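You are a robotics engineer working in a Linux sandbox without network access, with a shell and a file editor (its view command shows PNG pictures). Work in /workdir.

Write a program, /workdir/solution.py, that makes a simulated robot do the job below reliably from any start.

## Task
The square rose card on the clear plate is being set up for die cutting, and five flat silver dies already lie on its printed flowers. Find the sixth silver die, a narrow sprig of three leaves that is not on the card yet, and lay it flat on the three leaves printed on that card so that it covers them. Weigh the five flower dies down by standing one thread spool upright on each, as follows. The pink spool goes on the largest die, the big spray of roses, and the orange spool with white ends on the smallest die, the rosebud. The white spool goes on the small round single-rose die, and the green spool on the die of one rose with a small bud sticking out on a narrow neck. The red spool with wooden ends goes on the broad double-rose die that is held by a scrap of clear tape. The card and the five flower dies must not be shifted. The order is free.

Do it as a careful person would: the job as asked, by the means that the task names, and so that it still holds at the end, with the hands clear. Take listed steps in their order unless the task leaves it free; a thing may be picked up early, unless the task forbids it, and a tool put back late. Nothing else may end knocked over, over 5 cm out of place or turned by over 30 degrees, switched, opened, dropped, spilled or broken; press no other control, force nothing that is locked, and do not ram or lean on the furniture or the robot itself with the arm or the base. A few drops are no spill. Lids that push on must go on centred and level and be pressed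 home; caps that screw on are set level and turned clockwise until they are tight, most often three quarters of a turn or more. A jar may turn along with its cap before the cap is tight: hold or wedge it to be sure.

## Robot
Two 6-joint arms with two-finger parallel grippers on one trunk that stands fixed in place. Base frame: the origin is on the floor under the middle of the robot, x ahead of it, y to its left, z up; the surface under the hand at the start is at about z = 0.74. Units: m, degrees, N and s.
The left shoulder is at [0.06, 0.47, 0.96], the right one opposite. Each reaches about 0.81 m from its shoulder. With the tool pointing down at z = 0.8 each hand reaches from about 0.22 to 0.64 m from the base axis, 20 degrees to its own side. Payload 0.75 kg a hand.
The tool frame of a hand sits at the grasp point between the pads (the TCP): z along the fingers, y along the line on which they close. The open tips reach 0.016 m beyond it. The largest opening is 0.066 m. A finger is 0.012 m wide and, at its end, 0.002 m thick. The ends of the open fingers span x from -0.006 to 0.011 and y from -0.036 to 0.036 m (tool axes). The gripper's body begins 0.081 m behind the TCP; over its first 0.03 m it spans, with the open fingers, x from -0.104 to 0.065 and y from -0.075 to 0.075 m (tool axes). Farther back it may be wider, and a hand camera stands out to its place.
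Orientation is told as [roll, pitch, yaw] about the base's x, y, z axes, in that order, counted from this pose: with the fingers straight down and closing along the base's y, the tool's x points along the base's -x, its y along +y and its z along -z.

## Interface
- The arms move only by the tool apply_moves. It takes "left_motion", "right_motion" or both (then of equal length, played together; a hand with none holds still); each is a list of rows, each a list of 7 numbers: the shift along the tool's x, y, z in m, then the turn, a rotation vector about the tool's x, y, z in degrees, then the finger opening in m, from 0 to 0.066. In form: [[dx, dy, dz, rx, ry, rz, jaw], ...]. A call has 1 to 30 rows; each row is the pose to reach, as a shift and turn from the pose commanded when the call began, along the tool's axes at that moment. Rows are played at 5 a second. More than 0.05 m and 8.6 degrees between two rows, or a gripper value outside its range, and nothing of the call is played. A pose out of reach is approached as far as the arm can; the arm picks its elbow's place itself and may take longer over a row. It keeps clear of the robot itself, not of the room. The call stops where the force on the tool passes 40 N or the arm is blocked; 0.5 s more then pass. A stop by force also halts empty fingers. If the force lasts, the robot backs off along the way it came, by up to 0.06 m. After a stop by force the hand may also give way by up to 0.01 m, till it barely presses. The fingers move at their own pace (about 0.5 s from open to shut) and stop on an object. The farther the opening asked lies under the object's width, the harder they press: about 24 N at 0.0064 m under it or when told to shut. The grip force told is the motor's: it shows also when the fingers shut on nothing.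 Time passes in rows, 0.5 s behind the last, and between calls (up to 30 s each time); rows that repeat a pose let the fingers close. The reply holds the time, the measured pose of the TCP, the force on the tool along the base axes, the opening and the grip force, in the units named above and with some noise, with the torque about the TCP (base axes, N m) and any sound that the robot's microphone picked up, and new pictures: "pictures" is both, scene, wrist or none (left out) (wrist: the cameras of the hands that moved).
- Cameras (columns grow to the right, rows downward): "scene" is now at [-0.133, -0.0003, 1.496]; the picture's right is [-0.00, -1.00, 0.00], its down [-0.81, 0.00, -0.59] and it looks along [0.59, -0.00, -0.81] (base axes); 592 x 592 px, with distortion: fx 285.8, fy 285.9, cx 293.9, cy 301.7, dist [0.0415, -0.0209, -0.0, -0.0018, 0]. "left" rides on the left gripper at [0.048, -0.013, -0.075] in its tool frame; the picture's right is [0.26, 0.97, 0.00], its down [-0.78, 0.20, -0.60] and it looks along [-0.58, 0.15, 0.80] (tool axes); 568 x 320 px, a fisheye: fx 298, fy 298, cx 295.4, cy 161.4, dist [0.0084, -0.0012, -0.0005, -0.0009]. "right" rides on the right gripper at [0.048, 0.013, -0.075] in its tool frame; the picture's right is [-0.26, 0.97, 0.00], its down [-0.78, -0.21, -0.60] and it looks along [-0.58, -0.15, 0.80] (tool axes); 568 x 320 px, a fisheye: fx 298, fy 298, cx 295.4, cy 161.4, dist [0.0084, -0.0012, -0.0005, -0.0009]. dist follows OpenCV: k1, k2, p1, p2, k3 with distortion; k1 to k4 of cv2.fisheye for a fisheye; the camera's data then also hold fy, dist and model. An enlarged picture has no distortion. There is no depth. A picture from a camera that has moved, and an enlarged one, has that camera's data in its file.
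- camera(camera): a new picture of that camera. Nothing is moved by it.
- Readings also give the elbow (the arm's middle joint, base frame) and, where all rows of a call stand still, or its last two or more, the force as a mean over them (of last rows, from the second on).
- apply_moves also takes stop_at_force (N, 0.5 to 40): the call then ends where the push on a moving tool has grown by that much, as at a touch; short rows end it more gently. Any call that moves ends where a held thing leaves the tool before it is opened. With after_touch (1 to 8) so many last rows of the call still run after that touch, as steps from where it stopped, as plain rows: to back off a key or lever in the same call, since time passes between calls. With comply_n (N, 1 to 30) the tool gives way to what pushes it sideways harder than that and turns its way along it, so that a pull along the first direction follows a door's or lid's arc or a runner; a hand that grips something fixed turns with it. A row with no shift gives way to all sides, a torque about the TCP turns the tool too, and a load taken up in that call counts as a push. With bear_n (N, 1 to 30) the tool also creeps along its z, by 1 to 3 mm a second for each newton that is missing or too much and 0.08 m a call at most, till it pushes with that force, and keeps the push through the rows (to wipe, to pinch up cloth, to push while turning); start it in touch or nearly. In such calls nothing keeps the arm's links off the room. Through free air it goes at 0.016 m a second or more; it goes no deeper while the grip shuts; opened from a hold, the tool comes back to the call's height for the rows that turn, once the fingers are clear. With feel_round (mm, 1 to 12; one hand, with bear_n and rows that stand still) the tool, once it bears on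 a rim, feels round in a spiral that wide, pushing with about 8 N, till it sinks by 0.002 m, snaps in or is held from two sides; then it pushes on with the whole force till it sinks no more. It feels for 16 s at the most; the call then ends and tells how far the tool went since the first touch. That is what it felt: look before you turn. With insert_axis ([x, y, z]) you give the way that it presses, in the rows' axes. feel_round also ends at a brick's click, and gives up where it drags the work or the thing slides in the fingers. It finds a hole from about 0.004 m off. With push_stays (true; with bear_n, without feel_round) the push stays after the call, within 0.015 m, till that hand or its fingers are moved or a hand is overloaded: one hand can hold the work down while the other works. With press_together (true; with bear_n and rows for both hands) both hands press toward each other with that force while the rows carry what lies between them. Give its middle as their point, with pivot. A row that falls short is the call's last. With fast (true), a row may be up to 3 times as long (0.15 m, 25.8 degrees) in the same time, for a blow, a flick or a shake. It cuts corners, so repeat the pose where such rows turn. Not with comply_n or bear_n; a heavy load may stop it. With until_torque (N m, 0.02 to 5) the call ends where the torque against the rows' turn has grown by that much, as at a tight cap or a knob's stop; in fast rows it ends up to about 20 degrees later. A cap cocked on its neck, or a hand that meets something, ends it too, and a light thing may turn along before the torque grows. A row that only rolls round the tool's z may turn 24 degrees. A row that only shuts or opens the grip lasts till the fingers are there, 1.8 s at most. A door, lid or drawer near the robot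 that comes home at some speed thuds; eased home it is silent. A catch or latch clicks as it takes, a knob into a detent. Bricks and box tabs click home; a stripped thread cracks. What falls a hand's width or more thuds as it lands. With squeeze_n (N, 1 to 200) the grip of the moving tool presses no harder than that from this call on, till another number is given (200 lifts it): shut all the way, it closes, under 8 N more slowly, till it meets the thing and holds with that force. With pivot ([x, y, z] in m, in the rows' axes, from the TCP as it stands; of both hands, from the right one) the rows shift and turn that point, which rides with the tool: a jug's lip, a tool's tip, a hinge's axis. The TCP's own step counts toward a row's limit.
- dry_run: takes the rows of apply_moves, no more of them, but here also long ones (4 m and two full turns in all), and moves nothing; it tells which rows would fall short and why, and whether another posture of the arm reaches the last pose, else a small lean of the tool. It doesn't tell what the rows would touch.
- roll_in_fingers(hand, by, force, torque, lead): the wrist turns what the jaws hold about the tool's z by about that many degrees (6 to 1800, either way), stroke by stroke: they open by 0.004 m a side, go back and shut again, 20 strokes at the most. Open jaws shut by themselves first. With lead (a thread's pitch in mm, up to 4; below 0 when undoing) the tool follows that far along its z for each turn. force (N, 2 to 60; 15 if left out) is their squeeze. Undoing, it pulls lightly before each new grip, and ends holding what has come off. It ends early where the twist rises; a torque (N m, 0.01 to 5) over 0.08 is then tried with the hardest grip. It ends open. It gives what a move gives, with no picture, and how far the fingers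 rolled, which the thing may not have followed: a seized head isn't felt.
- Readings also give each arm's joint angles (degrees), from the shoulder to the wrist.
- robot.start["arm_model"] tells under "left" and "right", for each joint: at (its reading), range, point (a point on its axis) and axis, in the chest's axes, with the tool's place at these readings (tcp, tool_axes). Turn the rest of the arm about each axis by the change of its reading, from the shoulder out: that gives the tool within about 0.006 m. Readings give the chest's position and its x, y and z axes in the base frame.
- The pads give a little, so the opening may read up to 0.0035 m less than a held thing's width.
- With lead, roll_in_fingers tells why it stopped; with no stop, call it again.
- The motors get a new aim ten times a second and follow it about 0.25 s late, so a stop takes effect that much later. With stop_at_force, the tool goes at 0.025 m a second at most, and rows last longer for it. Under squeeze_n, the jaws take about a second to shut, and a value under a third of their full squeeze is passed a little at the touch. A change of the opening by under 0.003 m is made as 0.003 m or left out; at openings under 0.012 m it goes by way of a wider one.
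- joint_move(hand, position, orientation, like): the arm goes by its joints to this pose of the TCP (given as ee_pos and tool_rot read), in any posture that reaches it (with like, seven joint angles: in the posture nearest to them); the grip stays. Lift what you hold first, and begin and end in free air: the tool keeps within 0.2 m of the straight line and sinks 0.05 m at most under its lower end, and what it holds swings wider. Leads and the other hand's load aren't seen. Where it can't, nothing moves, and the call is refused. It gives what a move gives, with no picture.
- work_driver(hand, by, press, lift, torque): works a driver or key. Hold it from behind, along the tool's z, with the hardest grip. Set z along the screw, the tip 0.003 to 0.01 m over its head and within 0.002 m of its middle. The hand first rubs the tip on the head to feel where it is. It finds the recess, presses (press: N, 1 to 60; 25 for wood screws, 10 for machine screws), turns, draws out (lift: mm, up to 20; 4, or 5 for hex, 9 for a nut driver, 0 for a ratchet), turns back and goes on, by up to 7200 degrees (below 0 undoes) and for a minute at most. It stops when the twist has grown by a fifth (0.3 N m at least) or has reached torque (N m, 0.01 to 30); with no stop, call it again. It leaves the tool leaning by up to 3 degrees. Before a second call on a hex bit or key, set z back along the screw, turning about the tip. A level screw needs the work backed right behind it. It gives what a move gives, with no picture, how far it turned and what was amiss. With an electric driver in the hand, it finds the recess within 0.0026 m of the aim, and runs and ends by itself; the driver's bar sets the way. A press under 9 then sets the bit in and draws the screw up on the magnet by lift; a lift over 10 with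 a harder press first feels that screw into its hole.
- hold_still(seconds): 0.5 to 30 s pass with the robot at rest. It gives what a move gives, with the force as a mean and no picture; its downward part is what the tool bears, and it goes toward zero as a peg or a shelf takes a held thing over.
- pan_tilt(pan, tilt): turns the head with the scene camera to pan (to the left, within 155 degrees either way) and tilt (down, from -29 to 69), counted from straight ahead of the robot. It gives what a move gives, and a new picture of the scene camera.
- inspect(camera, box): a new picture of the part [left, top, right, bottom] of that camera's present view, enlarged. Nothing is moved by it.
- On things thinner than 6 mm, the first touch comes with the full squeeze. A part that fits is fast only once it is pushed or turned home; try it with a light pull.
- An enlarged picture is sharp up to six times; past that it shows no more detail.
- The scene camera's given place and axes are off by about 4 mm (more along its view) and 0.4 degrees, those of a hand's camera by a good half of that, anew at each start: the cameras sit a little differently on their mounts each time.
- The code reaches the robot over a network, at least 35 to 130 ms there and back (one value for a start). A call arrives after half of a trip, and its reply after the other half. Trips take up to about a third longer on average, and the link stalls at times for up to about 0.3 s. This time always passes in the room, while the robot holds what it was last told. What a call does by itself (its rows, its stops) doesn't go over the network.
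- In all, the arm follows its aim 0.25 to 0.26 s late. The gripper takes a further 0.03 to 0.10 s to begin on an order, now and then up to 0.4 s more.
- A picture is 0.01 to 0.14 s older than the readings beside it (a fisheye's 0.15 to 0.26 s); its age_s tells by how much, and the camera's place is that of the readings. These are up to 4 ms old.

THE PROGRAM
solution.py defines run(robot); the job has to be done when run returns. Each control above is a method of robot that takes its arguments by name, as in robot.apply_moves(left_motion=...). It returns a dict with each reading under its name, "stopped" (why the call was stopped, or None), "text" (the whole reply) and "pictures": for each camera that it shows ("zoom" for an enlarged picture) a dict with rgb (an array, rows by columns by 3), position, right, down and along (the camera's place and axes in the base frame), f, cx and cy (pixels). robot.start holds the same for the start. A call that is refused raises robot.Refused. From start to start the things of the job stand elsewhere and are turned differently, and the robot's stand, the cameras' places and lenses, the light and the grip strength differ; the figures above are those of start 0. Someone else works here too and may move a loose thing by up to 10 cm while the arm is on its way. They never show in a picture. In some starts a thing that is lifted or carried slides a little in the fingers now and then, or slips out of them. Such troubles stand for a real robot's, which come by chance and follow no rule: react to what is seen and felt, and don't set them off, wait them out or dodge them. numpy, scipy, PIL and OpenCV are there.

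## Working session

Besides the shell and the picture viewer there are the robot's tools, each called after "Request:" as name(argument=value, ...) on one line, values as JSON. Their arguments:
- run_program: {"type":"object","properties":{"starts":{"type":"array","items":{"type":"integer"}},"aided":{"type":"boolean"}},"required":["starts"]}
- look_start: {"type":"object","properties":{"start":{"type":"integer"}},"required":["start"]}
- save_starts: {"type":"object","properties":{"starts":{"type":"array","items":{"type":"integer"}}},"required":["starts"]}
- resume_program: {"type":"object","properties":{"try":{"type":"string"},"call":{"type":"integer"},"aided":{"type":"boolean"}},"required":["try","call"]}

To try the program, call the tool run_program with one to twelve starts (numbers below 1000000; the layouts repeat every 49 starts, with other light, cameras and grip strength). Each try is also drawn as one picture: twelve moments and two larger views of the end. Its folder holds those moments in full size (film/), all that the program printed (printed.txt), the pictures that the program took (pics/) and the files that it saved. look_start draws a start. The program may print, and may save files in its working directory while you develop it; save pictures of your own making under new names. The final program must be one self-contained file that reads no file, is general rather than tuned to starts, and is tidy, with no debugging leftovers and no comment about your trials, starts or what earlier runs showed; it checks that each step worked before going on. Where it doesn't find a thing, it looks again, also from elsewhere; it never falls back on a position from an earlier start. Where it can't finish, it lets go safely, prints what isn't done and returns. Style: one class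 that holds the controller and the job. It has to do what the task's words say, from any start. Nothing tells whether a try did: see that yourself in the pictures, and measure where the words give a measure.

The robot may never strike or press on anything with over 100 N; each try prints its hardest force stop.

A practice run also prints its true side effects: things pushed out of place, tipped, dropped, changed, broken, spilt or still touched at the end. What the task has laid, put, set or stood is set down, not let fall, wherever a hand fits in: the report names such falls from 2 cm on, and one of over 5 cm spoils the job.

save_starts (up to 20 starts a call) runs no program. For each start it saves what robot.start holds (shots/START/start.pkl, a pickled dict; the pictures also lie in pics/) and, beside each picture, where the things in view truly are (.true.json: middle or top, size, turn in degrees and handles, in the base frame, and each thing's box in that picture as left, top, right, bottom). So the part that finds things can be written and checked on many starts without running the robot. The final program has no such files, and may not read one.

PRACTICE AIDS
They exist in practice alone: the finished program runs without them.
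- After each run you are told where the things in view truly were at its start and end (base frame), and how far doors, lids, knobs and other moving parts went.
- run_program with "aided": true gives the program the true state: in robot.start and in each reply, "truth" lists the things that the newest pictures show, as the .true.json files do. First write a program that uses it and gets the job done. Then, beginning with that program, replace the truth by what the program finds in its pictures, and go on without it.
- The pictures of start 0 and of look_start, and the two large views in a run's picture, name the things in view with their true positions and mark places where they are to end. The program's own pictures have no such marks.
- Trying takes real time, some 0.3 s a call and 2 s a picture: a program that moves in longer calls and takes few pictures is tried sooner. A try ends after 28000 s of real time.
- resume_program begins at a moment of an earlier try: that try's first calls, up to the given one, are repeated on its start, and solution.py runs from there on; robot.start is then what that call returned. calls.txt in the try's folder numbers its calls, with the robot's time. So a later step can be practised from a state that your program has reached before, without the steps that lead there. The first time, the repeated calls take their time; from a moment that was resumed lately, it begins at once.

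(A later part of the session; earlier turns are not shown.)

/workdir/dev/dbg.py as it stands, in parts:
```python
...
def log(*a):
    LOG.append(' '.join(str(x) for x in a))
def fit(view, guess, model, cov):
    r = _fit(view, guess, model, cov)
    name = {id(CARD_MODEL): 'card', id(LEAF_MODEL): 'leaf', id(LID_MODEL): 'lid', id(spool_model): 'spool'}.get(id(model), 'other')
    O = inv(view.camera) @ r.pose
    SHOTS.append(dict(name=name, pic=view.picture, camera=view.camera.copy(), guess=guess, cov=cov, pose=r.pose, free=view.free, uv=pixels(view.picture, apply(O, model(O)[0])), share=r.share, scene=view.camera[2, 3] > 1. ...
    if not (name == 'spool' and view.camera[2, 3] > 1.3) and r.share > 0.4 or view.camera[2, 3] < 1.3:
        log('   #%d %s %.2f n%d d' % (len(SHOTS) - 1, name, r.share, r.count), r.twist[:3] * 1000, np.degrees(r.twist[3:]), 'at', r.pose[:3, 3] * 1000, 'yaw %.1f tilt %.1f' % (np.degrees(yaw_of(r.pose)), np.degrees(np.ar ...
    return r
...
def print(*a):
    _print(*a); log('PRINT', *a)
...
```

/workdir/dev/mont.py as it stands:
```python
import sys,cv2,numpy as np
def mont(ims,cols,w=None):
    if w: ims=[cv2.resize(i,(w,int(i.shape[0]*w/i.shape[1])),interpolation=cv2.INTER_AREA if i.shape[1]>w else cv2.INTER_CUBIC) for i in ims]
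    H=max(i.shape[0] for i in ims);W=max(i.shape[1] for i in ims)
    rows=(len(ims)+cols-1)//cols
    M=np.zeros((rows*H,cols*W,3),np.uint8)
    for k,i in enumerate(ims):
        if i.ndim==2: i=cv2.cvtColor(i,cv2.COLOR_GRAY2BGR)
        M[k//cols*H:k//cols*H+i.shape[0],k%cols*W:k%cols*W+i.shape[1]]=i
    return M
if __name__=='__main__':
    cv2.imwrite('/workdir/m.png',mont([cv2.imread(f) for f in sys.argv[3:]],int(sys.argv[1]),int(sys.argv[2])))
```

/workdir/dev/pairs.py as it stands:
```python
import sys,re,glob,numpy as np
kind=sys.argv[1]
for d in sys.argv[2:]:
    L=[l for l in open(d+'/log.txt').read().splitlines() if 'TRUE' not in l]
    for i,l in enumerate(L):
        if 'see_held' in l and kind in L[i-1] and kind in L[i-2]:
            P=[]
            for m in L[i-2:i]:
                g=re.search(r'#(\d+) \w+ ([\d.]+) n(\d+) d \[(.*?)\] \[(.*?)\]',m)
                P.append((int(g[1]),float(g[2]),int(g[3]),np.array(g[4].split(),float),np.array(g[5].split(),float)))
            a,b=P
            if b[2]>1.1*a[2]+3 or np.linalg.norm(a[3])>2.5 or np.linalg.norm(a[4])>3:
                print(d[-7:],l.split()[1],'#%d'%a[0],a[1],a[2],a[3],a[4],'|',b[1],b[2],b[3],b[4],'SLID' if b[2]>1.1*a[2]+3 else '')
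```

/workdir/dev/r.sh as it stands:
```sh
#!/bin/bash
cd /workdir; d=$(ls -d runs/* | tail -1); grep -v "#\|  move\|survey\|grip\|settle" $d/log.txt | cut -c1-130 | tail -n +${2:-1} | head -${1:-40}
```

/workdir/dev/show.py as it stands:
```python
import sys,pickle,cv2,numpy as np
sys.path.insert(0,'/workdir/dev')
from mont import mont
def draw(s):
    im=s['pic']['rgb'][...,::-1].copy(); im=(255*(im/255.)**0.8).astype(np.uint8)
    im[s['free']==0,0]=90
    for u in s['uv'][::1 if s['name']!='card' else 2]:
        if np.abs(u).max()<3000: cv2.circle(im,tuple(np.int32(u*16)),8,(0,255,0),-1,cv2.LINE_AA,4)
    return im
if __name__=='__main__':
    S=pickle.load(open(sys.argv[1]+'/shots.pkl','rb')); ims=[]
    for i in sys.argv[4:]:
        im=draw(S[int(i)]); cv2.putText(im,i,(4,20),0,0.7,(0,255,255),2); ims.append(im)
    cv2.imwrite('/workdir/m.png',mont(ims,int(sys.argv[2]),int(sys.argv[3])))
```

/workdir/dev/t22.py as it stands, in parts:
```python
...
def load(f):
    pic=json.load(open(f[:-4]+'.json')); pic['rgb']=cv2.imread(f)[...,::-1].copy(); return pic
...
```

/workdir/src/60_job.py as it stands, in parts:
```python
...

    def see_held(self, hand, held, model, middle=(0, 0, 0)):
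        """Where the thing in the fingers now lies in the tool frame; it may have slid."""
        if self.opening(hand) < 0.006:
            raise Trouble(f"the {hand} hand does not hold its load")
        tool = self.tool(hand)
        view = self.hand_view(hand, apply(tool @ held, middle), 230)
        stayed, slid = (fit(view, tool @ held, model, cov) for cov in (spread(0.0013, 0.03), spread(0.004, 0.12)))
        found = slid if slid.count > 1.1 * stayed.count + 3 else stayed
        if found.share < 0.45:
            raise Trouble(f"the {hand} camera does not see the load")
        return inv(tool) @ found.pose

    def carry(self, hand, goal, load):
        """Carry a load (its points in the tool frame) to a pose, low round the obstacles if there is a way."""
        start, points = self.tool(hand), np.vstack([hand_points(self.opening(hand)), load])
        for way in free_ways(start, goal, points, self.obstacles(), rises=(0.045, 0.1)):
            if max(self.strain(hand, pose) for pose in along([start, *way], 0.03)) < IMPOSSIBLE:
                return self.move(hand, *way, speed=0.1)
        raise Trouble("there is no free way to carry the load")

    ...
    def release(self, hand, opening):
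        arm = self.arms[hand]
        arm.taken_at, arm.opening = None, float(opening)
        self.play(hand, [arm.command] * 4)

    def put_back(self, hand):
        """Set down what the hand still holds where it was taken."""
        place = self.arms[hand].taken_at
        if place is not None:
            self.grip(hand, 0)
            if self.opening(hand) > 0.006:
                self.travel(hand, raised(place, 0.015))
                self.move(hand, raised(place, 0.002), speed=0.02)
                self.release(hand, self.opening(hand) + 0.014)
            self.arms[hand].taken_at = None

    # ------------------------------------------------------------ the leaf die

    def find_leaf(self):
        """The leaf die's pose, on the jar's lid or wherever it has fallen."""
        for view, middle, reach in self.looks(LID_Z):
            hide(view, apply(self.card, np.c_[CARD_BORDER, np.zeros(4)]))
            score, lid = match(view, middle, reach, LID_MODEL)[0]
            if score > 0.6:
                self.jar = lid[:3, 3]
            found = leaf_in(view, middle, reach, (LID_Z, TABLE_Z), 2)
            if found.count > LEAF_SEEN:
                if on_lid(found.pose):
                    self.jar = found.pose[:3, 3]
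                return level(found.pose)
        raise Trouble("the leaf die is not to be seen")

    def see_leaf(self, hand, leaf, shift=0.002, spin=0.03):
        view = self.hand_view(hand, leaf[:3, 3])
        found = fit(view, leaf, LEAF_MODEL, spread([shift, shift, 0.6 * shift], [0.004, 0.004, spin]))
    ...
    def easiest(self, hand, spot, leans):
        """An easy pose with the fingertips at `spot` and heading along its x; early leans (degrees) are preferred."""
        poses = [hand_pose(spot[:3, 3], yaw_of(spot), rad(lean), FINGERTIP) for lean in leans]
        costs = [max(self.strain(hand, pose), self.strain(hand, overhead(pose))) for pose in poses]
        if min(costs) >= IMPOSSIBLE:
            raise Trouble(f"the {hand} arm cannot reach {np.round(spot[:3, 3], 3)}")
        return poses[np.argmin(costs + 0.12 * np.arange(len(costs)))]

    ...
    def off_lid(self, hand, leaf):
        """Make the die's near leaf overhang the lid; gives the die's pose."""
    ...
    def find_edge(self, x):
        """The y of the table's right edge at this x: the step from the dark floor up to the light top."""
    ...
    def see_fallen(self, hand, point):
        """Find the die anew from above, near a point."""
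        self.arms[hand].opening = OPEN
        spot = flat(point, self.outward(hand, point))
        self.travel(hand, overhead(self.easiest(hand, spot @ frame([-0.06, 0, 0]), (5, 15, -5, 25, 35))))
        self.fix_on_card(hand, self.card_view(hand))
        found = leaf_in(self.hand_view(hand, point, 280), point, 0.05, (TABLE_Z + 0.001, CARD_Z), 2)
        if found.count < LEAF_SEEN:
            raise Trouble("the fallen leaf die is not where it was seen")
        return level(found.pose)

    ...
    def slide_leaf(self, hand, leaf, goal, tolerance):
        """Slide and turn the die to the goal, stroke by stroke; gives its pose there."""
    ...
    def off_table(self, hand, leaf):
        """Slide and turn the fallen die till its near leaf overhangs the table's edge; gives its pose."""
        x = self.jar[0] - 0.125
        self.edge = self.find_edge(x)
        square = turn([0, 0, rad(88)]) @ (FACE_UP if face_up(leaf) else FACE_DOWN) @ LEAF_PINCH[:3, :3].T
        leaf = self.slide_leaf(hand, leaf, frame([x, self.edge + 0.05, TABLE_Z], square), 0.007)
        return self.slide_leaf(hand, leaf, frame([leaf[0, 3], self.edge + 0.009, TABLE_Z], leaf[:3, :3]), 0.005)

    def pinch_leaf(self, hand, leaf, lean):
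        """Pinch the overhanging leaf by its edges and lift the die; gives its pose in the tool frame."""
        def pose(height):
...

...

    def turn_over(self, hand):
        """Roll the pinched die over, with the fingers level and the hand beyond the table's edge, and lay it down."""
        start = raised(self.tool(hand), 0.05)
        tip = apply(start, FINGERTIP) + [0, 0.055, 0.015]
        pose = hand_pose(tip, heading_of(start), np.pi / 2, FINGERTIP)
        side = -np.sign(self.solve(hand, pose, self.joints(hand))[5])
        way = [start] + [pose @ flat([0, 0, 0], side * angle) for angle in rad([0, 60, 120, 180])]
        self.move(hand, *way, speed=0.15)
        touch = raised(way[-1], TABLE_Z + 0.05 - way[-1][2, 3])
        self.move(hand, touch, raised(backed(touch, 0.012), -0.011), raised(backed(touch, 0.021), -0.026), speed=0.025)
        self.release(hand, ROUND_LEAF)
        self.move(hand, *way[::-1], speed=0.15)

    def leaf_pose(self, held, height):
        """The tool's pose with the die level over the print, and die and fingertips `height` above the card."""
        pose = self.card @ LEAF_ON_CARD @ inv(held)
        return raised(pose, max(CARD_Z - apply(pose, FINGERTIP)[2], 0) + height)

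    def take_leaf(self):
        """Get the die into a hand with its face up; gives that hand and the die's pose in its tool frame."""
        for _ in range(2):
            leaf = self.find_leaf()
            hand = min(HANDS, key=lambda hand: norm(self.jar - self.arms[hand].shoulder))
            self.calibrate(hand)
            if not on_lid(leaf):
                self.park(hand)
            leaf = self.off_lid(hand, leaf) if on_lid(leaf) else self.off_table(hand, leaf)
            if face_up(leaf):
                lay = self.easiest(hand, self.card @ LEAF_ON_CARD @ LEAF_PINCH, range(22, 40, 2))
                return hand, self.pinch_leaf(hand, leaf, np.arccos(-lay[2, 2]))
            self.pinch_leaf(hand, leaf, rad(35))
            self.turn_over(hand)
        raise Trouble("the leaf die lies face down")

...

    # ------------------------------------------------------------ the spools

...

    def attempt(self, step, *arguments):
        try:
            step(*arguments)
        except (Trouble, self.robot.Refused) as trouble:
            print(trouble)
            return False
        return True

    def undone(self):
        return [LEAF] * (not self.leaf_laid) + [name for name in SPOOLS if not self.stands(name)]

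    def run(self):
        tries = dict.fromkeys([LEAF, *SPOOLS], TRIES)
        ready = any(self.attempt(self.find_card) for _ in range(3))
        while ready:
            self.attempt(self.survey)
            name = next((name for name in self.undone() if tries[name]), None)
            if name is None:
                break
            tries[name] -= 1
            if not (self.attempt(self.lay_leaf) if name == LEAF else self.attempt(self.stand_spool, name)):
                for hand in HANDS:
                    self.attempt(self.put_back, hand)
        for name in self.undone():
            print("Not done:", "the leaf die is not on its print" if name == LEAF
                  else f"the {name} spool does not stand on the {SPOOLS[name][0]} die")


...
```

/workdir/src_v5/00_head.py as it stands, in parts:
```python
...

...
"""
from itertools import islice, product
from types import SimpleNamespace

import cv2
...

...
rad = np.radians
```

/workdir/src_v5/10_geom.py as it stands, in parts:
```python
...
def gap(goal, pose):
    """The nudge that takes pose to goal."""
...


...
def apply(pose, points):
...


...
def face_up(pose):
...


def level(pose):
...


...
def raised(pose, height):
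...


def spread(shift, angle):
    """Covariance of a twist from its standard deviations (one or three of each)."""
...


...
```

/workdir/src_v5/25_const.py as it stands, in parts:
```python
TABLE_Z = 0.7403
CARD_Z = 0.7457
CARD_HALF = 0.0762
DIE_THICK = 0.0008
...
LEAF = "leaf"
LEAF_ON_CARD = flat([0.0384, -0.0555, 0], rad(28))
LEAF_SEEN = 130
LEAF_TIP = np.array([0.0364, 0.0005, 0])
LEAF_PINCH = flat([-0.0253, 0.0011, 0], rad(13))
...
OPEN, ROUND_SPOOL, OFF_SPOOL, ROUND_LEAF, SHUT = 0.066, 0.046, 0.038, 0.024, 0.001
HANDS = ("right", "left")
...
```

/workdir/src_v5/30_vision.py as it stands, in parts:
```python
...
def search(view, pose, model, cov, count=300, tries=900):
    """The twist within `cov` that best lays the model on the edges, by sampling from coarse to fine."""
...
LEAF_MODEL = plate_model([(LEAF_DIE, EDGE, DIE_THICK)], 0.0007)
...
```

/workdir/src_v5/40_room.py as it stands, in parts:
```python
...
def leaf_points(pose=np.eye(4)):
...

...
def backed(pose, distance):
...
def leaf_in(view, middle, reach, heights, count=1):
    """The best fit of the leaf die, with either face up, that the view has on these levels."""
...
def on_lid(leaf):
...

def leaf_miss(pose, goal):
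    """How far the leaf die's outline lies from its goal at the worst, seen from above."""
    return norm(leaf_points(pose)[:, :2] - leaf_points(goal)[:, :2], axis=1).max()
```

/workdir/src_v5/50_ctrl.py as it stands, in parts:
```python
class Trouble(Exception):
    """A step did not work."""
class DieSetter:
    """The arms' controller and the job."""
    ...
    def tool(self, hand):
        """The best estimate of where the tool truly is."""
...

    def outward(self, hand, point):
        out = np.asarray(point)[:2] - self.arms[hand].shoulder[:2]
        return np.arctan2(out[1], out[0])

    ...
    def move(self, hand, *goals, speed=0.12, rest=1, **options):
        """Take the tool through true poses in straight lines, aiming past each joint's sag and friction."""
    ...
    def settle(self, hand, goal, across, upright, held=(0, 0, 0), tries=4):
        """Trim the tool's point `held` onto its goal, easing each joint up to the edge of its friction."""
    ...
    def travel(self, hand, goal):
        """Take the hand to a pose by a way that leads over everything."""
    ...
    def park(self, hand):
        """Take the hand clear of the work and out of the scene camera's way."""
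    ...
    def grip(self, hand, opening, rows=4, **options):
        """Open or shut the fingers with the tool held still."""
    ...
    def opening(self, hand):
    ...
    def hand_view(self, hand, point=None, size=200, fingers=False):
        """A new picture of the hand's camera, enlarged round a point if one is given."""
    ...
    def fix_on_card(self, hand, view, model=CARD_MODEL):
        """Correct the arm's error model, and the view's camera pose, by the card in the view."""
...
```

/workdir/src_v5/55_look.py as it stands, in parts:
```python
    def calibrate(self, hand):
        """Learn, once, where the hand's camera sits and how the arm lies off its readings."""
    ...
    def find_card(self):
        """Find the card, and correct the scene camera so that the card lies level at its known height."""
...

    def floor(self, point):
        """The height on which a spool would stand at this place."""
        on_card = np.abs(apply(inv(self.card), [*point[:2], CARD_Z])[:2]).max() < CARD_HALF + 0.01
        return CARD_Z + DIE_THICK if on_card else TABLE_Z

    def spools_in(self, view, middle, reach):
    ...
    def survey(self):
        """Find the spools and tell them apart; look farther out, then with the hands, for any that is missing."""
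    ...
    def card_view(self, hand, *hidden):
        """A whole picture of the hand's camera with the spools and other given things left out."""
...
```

View /workdir/m.png

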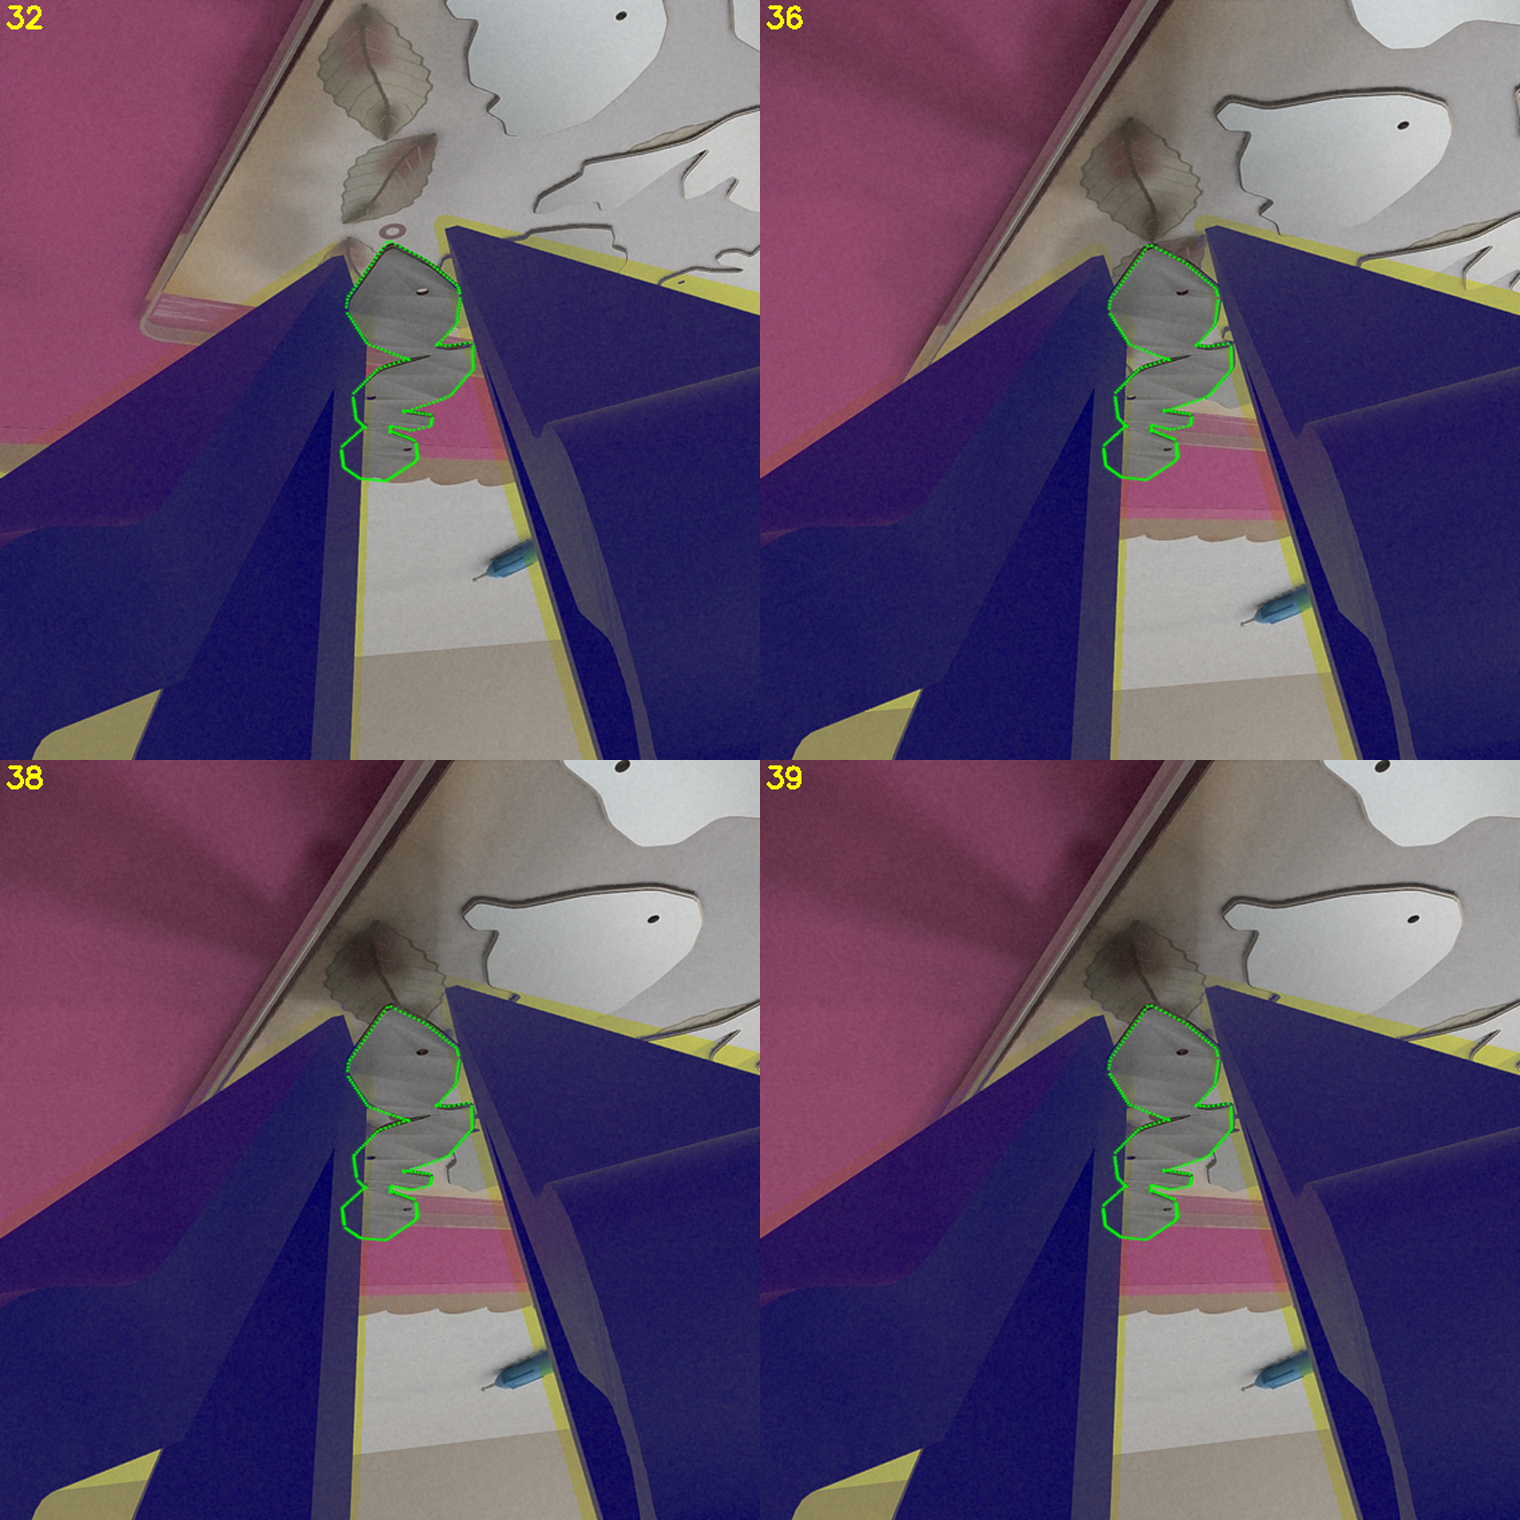

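```bash
cd /workdir; python3 dev/pairs.py spool runs/039* runs/040* runs/049* | sed 's/  */ /g' | cut -c1-130; echo; python3 dev/pairs.py leaf runs/02[0-9]* runs/03[0-8]* 2>&1| sed 's/  */ /g' | cut -c1-130 | head -40
```

```text
tart101 c81 #57 0.63 80 [2.6 0.8 0.6] [ 1.4 -3.6 0. ] | 0.63 79 [2.6 0.8 0.7] [ 1.3 -3.7 0. ] 
tart101 c159 #111 0.58 73 [-0.2 2.8 0.9] [ 3.5 -0.8 0. ] | 0.58 72 [-0.2 2.8 1. ] [ 3.5 -0.8 -0. ] 
tart102 c135 #100 0.61 79 [1.1 1. 0.8] [ 1.1 -3.2 -0. ] | 0.62 80 [1.1 1. 0.8] [ 1. -3.2 0. ] 
tart104 c158 #109 0.6 74 [ 3.3 -0.1 2. ] [-0.3 -3.8 0. ] | 0.59 72 [ 3.3 -0.1 2. ] [-0.3 -3.8 0. ] 
tart108 c160 #119 0.69 90 [0. 2.6 0.1] [ 0.3 -0.5 -0. ] | 0.64 81 [ 0. 2.6 -0. ] [0.8 0. 0. ] 
tart116 c80 #53 0.74 99 [-0.3 2.8 0.5] [ 1.3 -0.7 0. ] | 0.73 98 [-0.3 2.8 0.5] [ 1.3 -0.7 0. ] 
tart117 c126 #90 0.75 99 [-0.8 2.4 0.5] [0.6 0.3 0. ] | 0.77 101 [-0.8 2.4 0.5] [0.6 0.3 0. ] 
tart119 c81 #57 0.65 91 [0.6 2.5 0.5] [ 1.6 -0.9 0. ] | 0.5 78 [ 3.6 3. -4.4] [0. 7.3 0. ] 
tart121 c110 #85 0.64 82 [-2.3 -0.6 2.9] [-0.8 -1.4 0. ] | 0.63 81 [-2.3 -0.6 2.9] [-0.8 -1.5 0. ] 
tart121 c161 #121 0.63 79 [4.2 0.6 0.6] [ 0.3 -4. 0. ] | 0.63 79 [4.2 0.6 0.6] [ 0.3 -4. 0. ] 
tart127 c163 #114 0.6 75 [2.7 1. 0.7] [-0.4 -2.8 0. ] | 0.64 79 [2.7 1. 0.5] [ 0.1 -2.4 0. ] 
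tart128 c81 #55 0.67 92 [0.1 2.5 0.5] [ 0.4 -0.8 0. ] | 0.66 91 [0.1 2.5 0.5] [ 0.4 -0.8 0. ] 
tart128 c163 #109 0.71 92 [0.3 2.7 0. ] [ 0.8 -0. 0. ] | 0.7 91 [0.3 2.7 0. ] [ 0.8 -0. 0. ] 

_start6 c41 #21 0.82 159 [0.5 1.5 1.4] [-1. 0. 6.3] | 0.81 157 [0.4 1.5 1.4] [-1.4 0.1 6.3] 
_start7 c42 #22 0.72 123 [ 2.2 -1.3 -0.5] [-0.2 0.3 0.1] | 0.73 125 [ 2.7 -1.3 -0.9] [0.8 0. 0.1] 
_start9 c45 #22 0.77 146 [-0.4 3.9 1.6] [-0.6 -1.5 9.9] | 0.82 152 [0. 3.9 1.3] [-4.6 -2.1 10.1] 
Traceback (most recent call last):
 File "/workdir/dev/pairs.py", line 4, in <module>
 L=[l for l in open(d+'/log.txt').read().splitlines() if 'TRUE' not in l]
 ~~~~^^^^^^^^^^^^^^
FileNotFoundError: [Errno 2] No such file or directory: 'runs/021_start6/log.txt'
```

```bash
cd /workdir; cat > dev/drift.py <<'E'
import sys,re,numpy as np
np.set_printoptions(precision=1,suppress=True)
R=[]
for d in sys.argv[1:]:
    L=[l for l in open(d+'/log.txt').read().splitlines() if 'TRUE' not in l]
    H=[];first=None
    for i,l in enumerate(L):
        if 'see_held' in l and 'leaf' in L[i-1]:
            H.append(np.array(re.search(r'\[(.*?)\]',l)[1].split(),float))
            if first is None: first=np.array(re.search(r'd \[(.*?)\]',L[i-2])[1].split(),float)
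        if 'release' in l:
            m=next(x for x in L[i:] if ' leaf ' in x); e=np.array(re.search(r'd \[(.*?)\]',m)[1].split(),float); break
    ray=np.array([-.55,-.17,.82])
    R.append([first@[.85,.1,-.5],(H[-1]-H[0])@ray,e[0],e[1]])
    print(d[-3:],np.array(R[-1]),end=' | ')
R=np.array(R); print(); print(R.mean(0),R.std(0)); print(np.corrcoef(R.T).round(2))
E
python3 dev/drift.py runs/039* runs/040* runs/049*
```

```text
101 [-1.2  2.8 -0.1  0.4] | 102 [-2.1  0.5  0.8  1.6] | 103 [-0.6  3.2 -1.8  0.4] | 104 [-1.  -0.2  0.4  0.2] | 105 [-1.2  1.7 -0.1  0.1] | 106 [-0.3 -0.4  0.5  0.9] | 107 [ 1.4  0.7 -1.5  0.5] | 108 [ 0.2  0.3 -2.3 -0.5] | 109 [ 2.3  0.1 -0.1  0.4] | 110 [-2.1  1.4  0.5  0.1] | 111 [ 1.5  0.7 -0.8  0.5] | 112 [-0.2  1.1 -1.2  0.8] | 113 [-0.1  2.5 -0.6  0.4] | 114 [-2.5 -0.3  1.   0.1] | 115 [-1.   2.8 -0.7  0.7] | 116 [ 0.6  0.6  0.1 -0.3] | 117 [ 2.6  0.5 -0.2 -0.5] | 118 [-1.   1.  -1.6  0. ] | 119 [-1.7  1.8 -0.3  0.5] | 120 [-0.4  0.4 -0.8  0.2] | 121 [-0.6  1.   1.1  0.2] | 122 [-2.4  1.4 -0.2  0.1] | 123 [-0.7  0.1  2.1  1.2] | 124 [-0.   0.8 -1.1  1.3] | 125 [1.4 0.6 0.3 1.3] | 126 [ 2.4  1.1 -1.5 -0.4] | 127 [-0.   0.1  0.2 -0.2] | 128 [-2.   0.1  0.2 -0.1] | 129 [ 0.6  0.9 -0.8 -0.2] | 130 [-0.7 -0.4 -0.4 -0.1] | 131 [-1.  -0.5 -1.5 -0.3] | 132 [-2.1  3.5 -3.1  0.6] | 133 [-0.7  2.3 -0.8  0.4] | 134 [-0.5  1.6 -0.6  0.7] | 
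[-0.4  1.  -0.4  0.3] [1.3 1.1 1.  0.5]
[[ 1.  -0.2 -0.2 -0.1]
 [-0.2  1.  -0.4  0.2]
 [-0.2 -0.4  1.   0.2]
 [-0.1  0.2  0.2  1. ]]
```

```bash
cd /workdir; grep -h "STOPPED\|SOUND" runs/*/log.txt | sed 's/^ *//; s/ [0-9]* / /' | cut -c1-220 | sort | uniq -c | sort -rn | head -20; grep -l "STOPPED" runs/*/log.txt | tr '\n' ' '
```

```text
      1 STOPPED stopped in row 9 (right hand): the held thing left the tool; the commanded pose is now the measured one
      1 STOPPED stopped in row 7 (right hand): the held thing left the tool; the commanded pose is now the measured one
      1 STOPPED stopped in row 7 (right hand): the force on the tool passed its limit at 44 N (the readings are from after the stop); the commanded pose is now the measured one
      1 STOPPED stopped in row 6 (right hand): the held thing left the tool; the commanded pose is now the measured one
      1 STOPPED stopped in row 6 (right hand): the force on the tool passed its limit at 45 N (the readings are from after the stop); the commanded pose is now the measured one
      1 STOPPED stopped in row 4 (right hand): the held thing left the tool; the commanded pose is now the measured one
      1 STOPPED stopped in row 3 (left hand): the force on the tool passed its limit at 40 N (the readings are from after the stop); the commanded pose is now the measured one
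      1 STOPPED stopped in row 1 (right hand): the held thing left the tool; the commanded pose is now the measured one
runs/020_start6/log.txt runs/020_start8/log.txt runs/020_start9/log.txt runs/026_start7/log.txt runs/027_start7/log.txt runs/028_start7/log.txt runs/036_start15/log.txt runs/037_start9/log.txt 
```

```bash
cd /workdir; for r in 020_start6 020_start8 020_start9 036_start15 037_start9; do echo "== $r"; grep -B7 -A4 "left the tool" runs/$r/log.txt | grep -v "^   #" | cut -c1-150 | head -12; done; grep -i -h "slip\|slid" runs/0{20,25,36,37}*/printed.txt runs/0{20,25,36,37}*/*.txt 2>/dev/null | sort | uniq -c | head
```

```text
== 020_start6
  grip c39 t52 ('right', 0) 0.012
      TRUE leaf trio die (0.507, -0.254, 0.848, -83.0, 2)
  move c40 t54 r to [ 490.4 -267.7  864.1] miss [0.8 0.5 1.7] h42 l22
  see_held c41 t54 [-16.5  -3.9  23.3] [-21.6   1.  -53.1] 0.012
      TRUE leaf trio die (0.537, -0.187, 0.741, 99.0, 0)
   STOPPED 42 stopped in row 7 (right hand): the held thing left the tool; the commanded pose is now the measured one
PRINT the right arm was stopped: stopped in row 7 (right hand): the held thing left the tool; the commanded pose is now the measured one
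  grip c43 t58 ('right', 0) 0.0
  move c44 t60 r to [ 487.1 -166.1  890. ] miss [ -2.   -1.9 -10.3] h37 l22
  move c46 t64 r to [ 320.  -366.5 1000. ] miss [-0.4 -1.8 -0.5] h31 l0
survey c48 t64 w(400,229) r(314,111) o(306,-62) p(321,173) g(332,-136)
== 020_start8
== 020_start9
  grip c43 t60 ('right', 0) 0.0118
      TRUE leaf trio die (0.506, -0.255, 0.851, -82.0, 5)
  move c44 t62 r to [ 475.1 -263.2  865.8] miss [-0.   0.6 -0.6] h40 l22
  see_held c45 t62 [-15.6  -2.3  23.4] [-20.2   0.8 -53.6] 0.0118
      TRUE leaf trio die (0.512, -0.158, 0.741, 113.0, 180)
   STOPPED 46 stopped in row 9 (right hand): the held thing left the tool; the commanded pose is now the measured one
PRINT the right arm was stopped: stopped in row 9 (right hand): the held thing left the tool; the commanded pose is now the measured one
  grip c47 t67 ('right', 0) 0.0
  move c48 t69 r to [ 479.8 -125.6  890. ] miss [ -3.5  -1.7 -11.2] h32 l21
  move c50 t72 r to [ 320.  -366.5 1000. ] miss [ 0.9 -0.7 -1.5] h31 l0
survey c52 t72 w(359,206) r(322,94) o(295,-9) p(300,163) g(303,-157)
== 036_start15
  move c35 t52 r to [ 527.7 -318.1  858.4] miss [ 0.2  0.3 -0. ] h40 l22
  settle c36 t52 r to [ 526.8 -318.7  857.2] miss [-0.6 -0.2 -1.2] h40 l22
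  move c37 t54 r to [ 526.8 -318.7  853.2] miss [ 0.3  0.2 -0. ] h40 l22
  settle c37 t54 r to [ 526.8 -318.7  853.2] miss [ 0.3  0.2 -0. ] h40 l22
      TRUE leaf trio die (0.569, -0.292, 0.837, -80.0, 0)
   STOPPED 38 stopped in row 6 (right hand): the held thing left the tool; the commanded pose is now the measured one
PRINT the right arm was stopped: stopped in row 6 (right hand): the held thing left the tool; the commanded pose is now the measured one
      TRUE leaf trio die (0.569, -0.292, 0.837, -81.0, 0)
  grip c39 t58 ('right', 0) 0.0007
  move c40 t59 r to [ 515.7 -328.   890. ] miss [-1.8 -1.5 -7.4] h41 l22
  move c42 t63 r to [ 320.  -366.6 1000. ] miss [-1.4 -2.3 -1.5] h31 l0
== 037_start9
  move c226 t329 r to [ 475.9 -262.8  861. ] miss [0.9 0.4 0.9] h41 l22
  settle c231 t334 r to [ 475.3 -263.7  856.3] miss [-0.2  0.   1. ] h41 l22
  move c232 t336 r to [ 475.3 -263.7  852.3] miss [0.  0.2 2.5] h41 l22
  settle c234 t338 r to [ 475.3 -263.7  852.3] miss [ 0.2  0.  -0.3] h41 l22
  grip c235 t340 ('right', 0) 0.0121
      TRUE leaf trio die (0.499, -0.254, 0.837, -79.0, 0)
   STOPPED 236 stopped in row 4 (right hand): the held thing left the tool; the commanded pose is now the measured one
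RESULT (4, 15) 12 the right arm was stopped: stopped in row 4 (right hand): the held thing left the tool; the commanded pose is now the measured one
  release c237 t344 ('right', 0.024) 0.0239
  move c238 t346 r to [ 465.5 -273.1  890. ] miss [-2.  -0.9 -9. ] h41 l22
  move c240 t348 r to [ 479.5 -261.1  910. ] miss [-0.5  0.8  0.5] h28 l10
```

```bash
cd /workdir; python3 - <<'E'
s=open('src/60_job.py').read()
def rep(a,b,cnt=1):
    global s
    assert s.count(a)>=1,a
    s=s.replace(a,b)
rep("slid.count > 1.1 * stayed.count + 3","slid.count > 1.3 * stayed.count + 3")
a=s.index("    def put_back("); b=s.index("    # ------------------------------------------------------------ the leaf die")
s=s[:a]+'''    def put_back(self, hand):
        """Set down what the hand still holds where it was taken, and let go."""
        place = self.arms[hand].taken_at
        if place is None:
            return
        if self.holds(hand):
            self.travel(hand, raised(place, 0.02))
            self.attempt(self.move, hand, raised(place, 0.002), speed=0.02, stop_at_force=12)
        self.release(hand, self.opening(hand) + 0.014)

'''+s[b:]
rep('''    def see_held(self, hand, held, model, middle=(0, 0, 0)):
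        """Where the thing in the fingers now lies in the tool frame; it may have slid."""
        if self.opening(hand) < 0.006:
''','''    def holds(self, hand):
        return self.opening(hand) > 0.006 and "left the tool" not in str(self.readings.get("stopped"))

    def see_held(self, hand, held, model, middle=(0, 0, 0)):
        """Where the thing in the fingers now lies in the tool frame; it may have slid."""
        if not self.holds(hand):
''')
rep('''                return level(found.pose)
        raise Trouble("the leaf die is not to be seen")
''','''                return level(found.pose)
        place = self.leaf_goal()[:3, 3]
        self.calibrate(self.nearer_hand(place))
        return self.see_fallen(self.nearer_hand(place), place)
''')
rep('''    def find_leaf(self):
        """The leaf die's pose, on the jar's lid or wherever it has fallen."""
''','''    def leaf_goal(self):
        return self.card @ LEAF_ON_CARD

    def find_leaf(self):
        """The leaf die's pose: on the jar's lid, wherever it has fallen, or near its print."""
''')
rep('''        found = leaf_in(self.hand_view(hand, point, 280), point, 0.05, (TABLE_Z + 0.001, CARD_Z), 2)
        if found.count < LEAF_SEEN:
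            raise Trouble("the fallen leaf die is not where it was seen")
''','''        heights = [TABLE_Z + 0.001] + [CARD_Z] * self.on_card(point, 0.08)
        found = leaf_in(self.hand_view(hand, point, 280), point, 0.05, heights, 2)
        if found.count < LEAF_SEEN or found.share < LEAF_SURE and self.on_card(found.pose[:3, 3]):
            raise Trouble("the leaf die is not to be seen")
''')
rep('''        x = self.jar[0] - 0.125
        self.edge = self.find_edge(x)
''','''        x = self.card[0, 3] - 0.095
        self.park(hand)
        self.edge = self.find_edge(x)
''')
a=s.index("    def take_leaf(self):"); b=s.index("    # ------------------------------------------------------------ the spools")
s=s[:a]+'''    def put_leaf(self, hand, leaf):
        """Take the overhanging die and lay it on the print; gives the pose in which it is then seen."""
        goal = self.leaf_goal()
        lay = self.easiest(hand, goal @ LEAF_PINCH, range(22, 40, 2))
        pinched = self.pinch_leaf(hand, leaf, np.arccos(-lay[2, 2]))
        self.carry(hand, self.leaf_pose(pinched, 0.025), leaf_points(pinched))
        for height in (0.009, 0.004):
            held = self.see_held(hand, pinched, LEAF_MODEL)
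            self.fix_on_card(hand, self.card_view(hand, leaf_points(self.tool(hand) @ held)))
            self.move(hand, self.leaf_pose(held, height), speed=5 * height)
        for _ in range(4):
            self.settle(hand, self.leaf_pose(held, 0.004), 0.0008, 0.0015, held[:3, 3])
            held = self.see_held(hand, pinched, LEAF_MODEL)
            if leaf_miss(self.tool(hand) @ held, goal) < 0.0015:
                break
        self.release(hand, self.opening(hand) + 0.006)
        self.move(hand, raised(self.tool(hand), 0.02), speed=0.04)
        self.arms[hand].opening = OPEN
        self.move(hand, backed(self.tool(hand), 0.04))
        self.fix_on_card(hand, self.card_view(hand))
        cov = spread([0.003, 0.003, 0.0003], [0.003, 0.003, 0.06])
        found = fit(self.hand_view(hand, goal[:3, 3]), goal, LEAF_MODEL, cov)
        return level(found.pose) if found.share > LEAF_SURE else self.see_fallen(hand, goal[:3, 3])

    def lay_leaf(self):
        leaf, goal = self.find_leaf(), self.leaf_goal()
        hand = self.nearer_hand(leaf[:3, 3])
        self.calibrate(hand)
        if not (self.on_card(leaf[:3, 3]) and square_to(leaf, goal)):
            leaf = self.off_lid(hand, leaf) if on_lid(leaf) else self.off_table(hand, leaf)
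            if not face_up(leaf):
                return self.turn_over(hand, leaf)
            leaf = self.put_leaf(hand, leaf)
        if not square_to(leaf, goal):
            raise Trouble("the leaf die lies askew on its print")
        if leaf_miss(leaf, goal) > LEAF_NEAR:
            self.slide_leaf(hand, leaf, goal, LEAF_NEAR)
        self.leaf_laid = True

'''+s[b:]
rep('''    def turn_over(self, hand):
        """Roll the pinched die over, with the fingers level and the hand beyond the table's edge, and lay it down."""
''','''    def turn_over(self, hand, leaf):
        """Pinch the die, roll it over with the fingers level and the hand beyond the table's edge, and lay it down."""
        self.pinch_leaf(hand, leaf, rad(35))
''')
rep("pose = self.card @ LEAF_ON_CARD @ inv(held)","pose = self.leaf_goal() @ inv(held)")
rep('''    def attempt(self, step, *arguments):
        try:
            step(*arguments)
''','''    def attempt(self, step, *arguments, **options):
        try:
            step(*arguments, **options)
''')
rep('''        ready = any(self.attempt(self.find_card) for _ in range(3))
''','''        ready = self.insist(self.find_card)
''')
rep('''            if not (self.attempt(self.lay_leaf) if name == LEAF else self.attempt(self.stand_spool, name)):
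                for hand in HANDS:
                    self.attempt(self.put_back, hand)
''','''            self.attempt(self.lay_leaf if name == LEAF else partial(self.stand_spool, name))
            ready = all(self.insist(self.put_back, hand) for hand in HANDS)
''')
rep('''    def undone(self):''','''    def insist(self, step, *arguments):
        return any(self.attempt(step, *arguments) for _ in range(3))

    def undone(self):''')
open('src/60_job.py','w').write(s)

s=open('src/00_head.py').read()
rep("from itertools import islice, product","from functools import partial\nfrom itertools import islice, product")
open('src/00_head.py','w').write(s)
s=open('src/25_const.py').read()
rep("LEAF_SEEN = 130\n","LEAF_SEEN, LEAF_SURE, LEAF_NEAR = 130, 0.72, 0.0045\n")
open('src/25_const.py','w').write(s)
s=open('src/40_room.py').read()
rep('''def leaf_miss(''','''def square_to(leaf, goal):
    """Whether a shift alone would bring the leaf die to its goal."""
    return norm(gap(goal, leaf)[3:]) < rad(6)


def leaf_miss(''')
open('src/40_room.py','w').write(s)
s=open('src/55_look.py').read()
rep('''    def floor(self, point):
        """The height on which a spool would stand at this place."""
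        on_card = np.abs(apply(inv(self.card), [*point[:2], CARD_Z])[:2]).max() < CARD_HALF + 0.01
        return CARD_Z + DIE_THICK if on_card else TABLE_Z
''','''    def on_card(self, point, margin=0.01):
        return bool(np.abs(apply(inv(self.card), point)[:2]).max() < CARD_HALF + margin)

    def floor(self, point):
        """The height on which a spool would stand at this place."""
        return CARD_Z + DIE_THICK if self.on_card(point) else TABLE_Z
''')
open('src/55_look.py','w').write(s)
s=open('src/50_ctrl.py').read()
rep('''    def outward(self, hand, point):''','''    def nearer_hand(self, point):
        return min(HANDS, key=lambda hand: norm(point - self.arms[hand].shoulder))

    def outward(self, hand, point):''')
open('src/50_ctrl.py','w').write(s)
E
cat > dev/x5.py <<'E'

def _run(robot):
    J = DieSetter(robot)
    J.grip('right', OPEN, squeeze_n=200)
    J.find_card(); J.survey()
    for _ in range(N_TRIES):
        J.attempt(J.lay_leaf)
        for hand in HANDS: J.insist(J.put_back, hand)
        if J.leaf_laid: break
    log('laid', J.leaf_laid)
N_TRIES = 1
E
./build.sh dev/dbg.py dev/x5.py; python3 - <<'E'
import pickle,numpy as np
s=pickle.load(open('/workdir/shots/0/start.pkl','rb'))
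print(s['arm_model']['right']['range'])
E
```

```text
[[-175.0, 175.0], [-104.0, 70.0], [0.0, 0.0], [2.0, 178.0], [-175.0, 175.0], [-105.0, 126.0], [-175.0, 175.0]]
```

Request:
resume_program(try="020_start9", call=47, aided=true)

```text
start 9: the program ran to its end; ended at 363 s after 167 calls; force stops 0; side effects: none; picture: runs/050_start9/film.png
truly, at the start (base frame, m): leaf trio die middle [0.521, -0.251, 0.837], turned -90.0 degrees; leaves printed on the pink topper top [0.525, -0.056, 0.746], turned -92.0 degrees; thread spool middle [0.309, 0.158, 0.762], turned -41.0 degrees; rose spray die middle [0.47, 0.021, 0.746], turned -92.0 degrees; thread spool middle [0.311, -0.162, 0.762], turned 131.0 degrees; rose and bud die middle [0.444, -0.038, 0.746], turned -92.0 degrees; thread spool middle [0.331, 0.089, 0.762], turned 56.0 degrees; double rose die middle [0.528, 0.043, 0.746], turned -92.0 degrees; thread spool middle [0.369, 0.201, 0.762], turned -88.0 degrees; single rose die middle [0.54, -0.014, 0.746], turned -92.0 degrees; thread spool middle [0.304, -0.014, 0.762], turned 78.0 degrees; rosebud die middle [0.492, -0.048, 0.746], turned -92.0 degrees; lamp head middle [0.627, 0.163, 1.196], turned to -0.0 degrees (shut 0.0, open 60.0); brown non-stick liner middle [0.474, 0.034, 0.74], turned -90.0 degrees; scored cutting plate middle [0.468, 0.001, 0.744], turned -91.0 degrees; pink rose topper card middle [0.489, 0.001, 0.746], turned -92.0 degrees
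truly, at the end (base frame, m): leaf trio die middle [0.397, -0.324, 0.74], turned -148.0 degrees; leaves printed on the pink topper top [0.525, -0.056, 0.746], turned -92.0 degrees; thread spool middle [0.309, 0.158, 0.762], turned -41.0 degrees; rose spray die middle [0.47, 0.021, 0.746], turned -92.0 degrees; thread spool middle [0.311, -0.162, 0.762], turned 130.0 degrees; rose and bud die middle [0.444, -0.038, 0.746], turned -92.0 degrees; thread spool middle [0.331, 0.089, 0.762], turned 56.0 degrees; double rose die middle [0.528, 0.043, 0.746], turned -92.0 degrees; thread spool middle [0.369, 0.201, 0.762], turned -88.0 degrees; single rose die middle [0.54, -0.014, 0.746], turned -92.0 degrees; thread spool middle [0.304, -0.014, 0.762], turned 78.0 degrees; rosebud die middle [0.492, -0.048, 0.746], turned -92.0 degrees; bead jar middle [0.52, -0.25, 0.786], turned -90.0 degrees; bead jar lid middle [0.52, -0.25, 0.829], turned -90.0 degrees; frosted plastic shim middle [0.34, 0.424, 0.74], turned -52.0 degrees; scored cutting plate middle [0.468, 0.001, 0.744], turned -91.0 degrees
truly, parts that move: lamp head turns from 0 (shut) to 60 (open) degrees: -0 at the start, -0 to -0 on the way, -0 at the end
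the leaf die is not where it was seen
```

```bash
cd /workdir; dev/r.sh 70; tail -22 runs/050_start9/log.txt | cut -c1-150
```

```text
find_edge c19 t97 (np.float64(0.38323185281550143),) -0.3262934963617592
see_fallen c22 t100 [ 503.7 -150.8  739. ] yaw -6 False
      TRUE leaf trio die (0.467, -0.202, 0.74, 114.0, 180)
      TRUE thread spool (0.311, -0.162, 0.762, 130.0, 0)
      TRUE leaf trio die (0.466, -0.203, 0.74, 114.0, 180)
see_fallen c30 t120 [ 458.4 -190.4  736.8] yaw -4 False
      TRUE leaf trio die (0.439, -0.228, 0.74, 155.0, 180)
      TRUE leaf trio die (0.426, -0.246, 0.74, 170.0, 180)
      TRUE leaf trio die (0.426, -0.247, 0.74, 170.0, 180)
see_fallen c40 t151 [ 417.8 -235.9  738.9] yaw 52 False
      TRUE leaf trio die (0.402, -0.272, 0.74, -154.0, 180)
      TRUE leaf trio die (0.397, -0.278, 0.74, -147.0, 180)
      TRUE leaf trio die (0.396, -0.279, 0.74, -147.0, 180)
see_fallen c49 t174 [ 387.9 -267.7  738.5] yaw 94 False
      TRUE leaf trio die (0.396, -0.28, 0.74, -143.0, 180)
      TRUE leaf trio die (0.396, -0.281, 0.74, -143.0, 180)
see_fallen c59 t192 [ 388.1 -269.4  738.4] yaw 99 False
      TRUE leaf trio die (0.396, -0.28, 0.74, -142.0, 180)
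      TRUE leaf trio die (0.395, -0.281, 0.74, -143.0, 180)
see_fallen c68 t208 [ 388.  -269.1  738.5] yaw 99 False
      TRUE leaf trio die (0.396, -0.281, 0.74, -142.0, 180)
      TRUE leaf trio die (0.395, -0.282, 0.74, -142.0, 180)
see_fallen c76 t222 [ 387.7 -269.5  738.7] yaw 100 False
      TRUE leaf trio die (0.395, -0.281, 0.74, -141.0, 180)
      TRUE leaf trio die (0.395, -0.282, 0.74, -141.0, 180)
see_fallen c85 t236 [ 387.6 -269.4  738.9] yaw 101 False
      TRUE leaf trio die (0.394, -0.283, 0.74, -141.0, 180)
see_fallen c93 t250 [ 386.9 -270.6  738.8] yaw 101 False
see_fallen c96 t253 [ 387.1 -270.4  738.8] yaw 101 False
      TRUE leaf trio die (0.399, -0.318, 0.74, -144.0, 180)
      TRUE leaf trio die (0.399, -0.321, 0.74, -144.0, 180)
see_fallen c105 t268 [ 391.2 -309.5  740.8] yaw 97 False
      TRUE leaf trio die (0.398, -0.322, 0.74, -144.0, 180)
      TRUE leaf trio die (0.397, -0.323, 0.74, -144.0, 180)
see_fallen c113 t281 [ 389.4 -311.3  740.6] yaw 96 False
      TRUE leaf trio die (0.397, -0.323, 0.74, -145.0, 180)
      TRUE leaf trio die (0.397, -0.324, 0.74, -145.0, 180)
see_fallen c122 t295 [ 389.2 -311.8  740.6] yaw 95 False
      TRUE leaf trio die (0.399, -0.323, 0.74, -146.0, 180)
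      TRUE leaf trio die (0.398, -0.323, 0.74, -146.0, 180)
see_fallen c130 t308 [ 390.2 -311.4  740.6] yaw 94 False
      TRUE leaf trio die (0.398, -0.323, 0.74, -147.0, 180)
      TRUE leaf trio die (0.397, -0.324, 0.74, -147.0, 180)
see_fallen c138 t321 [ 389.7 -312.4  740.8] yaw 94 False
see_fallen c146 t334 [ 389.6 -312.5  740.7] yaw 94 False
      TRUE leaf trio die (0.398, -0.324, 0.74, -147.0, 180)
      TRUE leaf trio die (0.397, -0.323, 0.74, -147.0, 180)
see_fallen c154 t346 [ 389.4 -311.6  740.7] yaw 94 False
      TRUE leaf trio die (0.397, -0.324, 0.74, -148.0, 180)
see_fallen c162 t359 [ 389.8 -312.1  740.6] yaw 93 False
PRINT the leaf die is not where it was seen
laid False
   #119 leaf 0.37 n97 d [-0.8  0.5 -0.8] [-0.  0.  1.] at [ 389.2 -309.   740.5] yaw -79.0 tilt 0.0
   #120 leaf 0.53 n140 d [-0.6  0.5  0.6] [ 0.2 -0.1  1.2] at [ 389.4 -311.6  740.7] yaw 93.8 tilt 179.8
   #121 leaf 0.35 n92 d [ 2.9  0.3 -0.7] [0.1 0.  1.1] at [ 352.2 -322.1  742. ] yaw -1.1 tilt 179.9
see_fallen c154 t346 [ 389.4 -311.6  740.7] yaw 94 False
  move c155 t350 r to [ 393.3 -283.8  779. ] miss [ 1.2 -0.3  1.2] h34 l6
   #122 leaf 0.46 n121 d [-3.5 -0.1  0.1] [ 0.1 -0.2 -1. ] at [ 389.6 -315.1  740.6] yaw 94.8 tilt 179.8
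  move c157 t352 r to [ 392.9 -287.2  764.9] miss [ 1.  -0.3  2.3] h35 l6
  settle c157 t352 r to [ 392.9 -287.2  763.9] miss [ 1.  -0.3  1.3] h35 l6
  move c158 t354 r to [ 386.9 -291.2  752. ] miss [-5.5 -4.1 -8.7] h34 l6
      TRUE leaf trio die (0.397, -0.324, 0.74, -148.0, 180)
  move c159 t356 r to [ 392.5 -287.1  785.7] miss [-1.6 -0.1 -1.2] h34 l7
  move c160 t359 r to [ 353.4 -331.8  890. ] miss [0.7 0.8 0.3] h25 l5
   #123 card 0.30 n49 d [-0.6  1.   2.6] [ 0.3 -0.   0.1] at [477.7   7.7 748.3] yaw -1.8 tilt 0.3
   #124 leaf 0.25 n64 d [0.8 0.7 1.3] [-0.   0.1  2.7] at [ 337.7 -332.   742.6] yaw -172.3 tilt 0.1
   #125 leaf 0.35 n92 d [-1.3 -0.3 -0.8] [-0.   0.   0.3] at [ 389.6 -309.5  740.5] yaw -79.7 tilt 0.1
   #126 leaf 0.55 n145 d [-0.1 -0.3  0.7] [ 0.2 -0.   2. ] at [ 389.8 -312.1  740.6] yaw 93.0 tilt 179.8
   #127 leaf 0.31 n80 d [-3.9 -1.   0.1] [ 0.  -0.   2.5] at [ 338.1 -321.8  741.2] yaw -2.5 tilt 180.0
see_fallen c162 t359 [ 389.8 -312.1  740.6] yaw 93 False
  move c163 t363 r to [ 394.  -284.3  778.8] miss [ 0.7 -0.9  1.2] h33 l6
   #128 leaf 0.45 n117 d [-3.5 -0.  -0.1] [ 0.1 -0.2 -1. ] at [ 390.  -315.6  740.6] yaw 94.1 tilt 179.8
PRINT the leaf die is not where it was seen
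laid False
```

```bash
cd /workdir; python3 dev/show.py runs/050_start9 2 640 126 128
```

```text
(no output)
```

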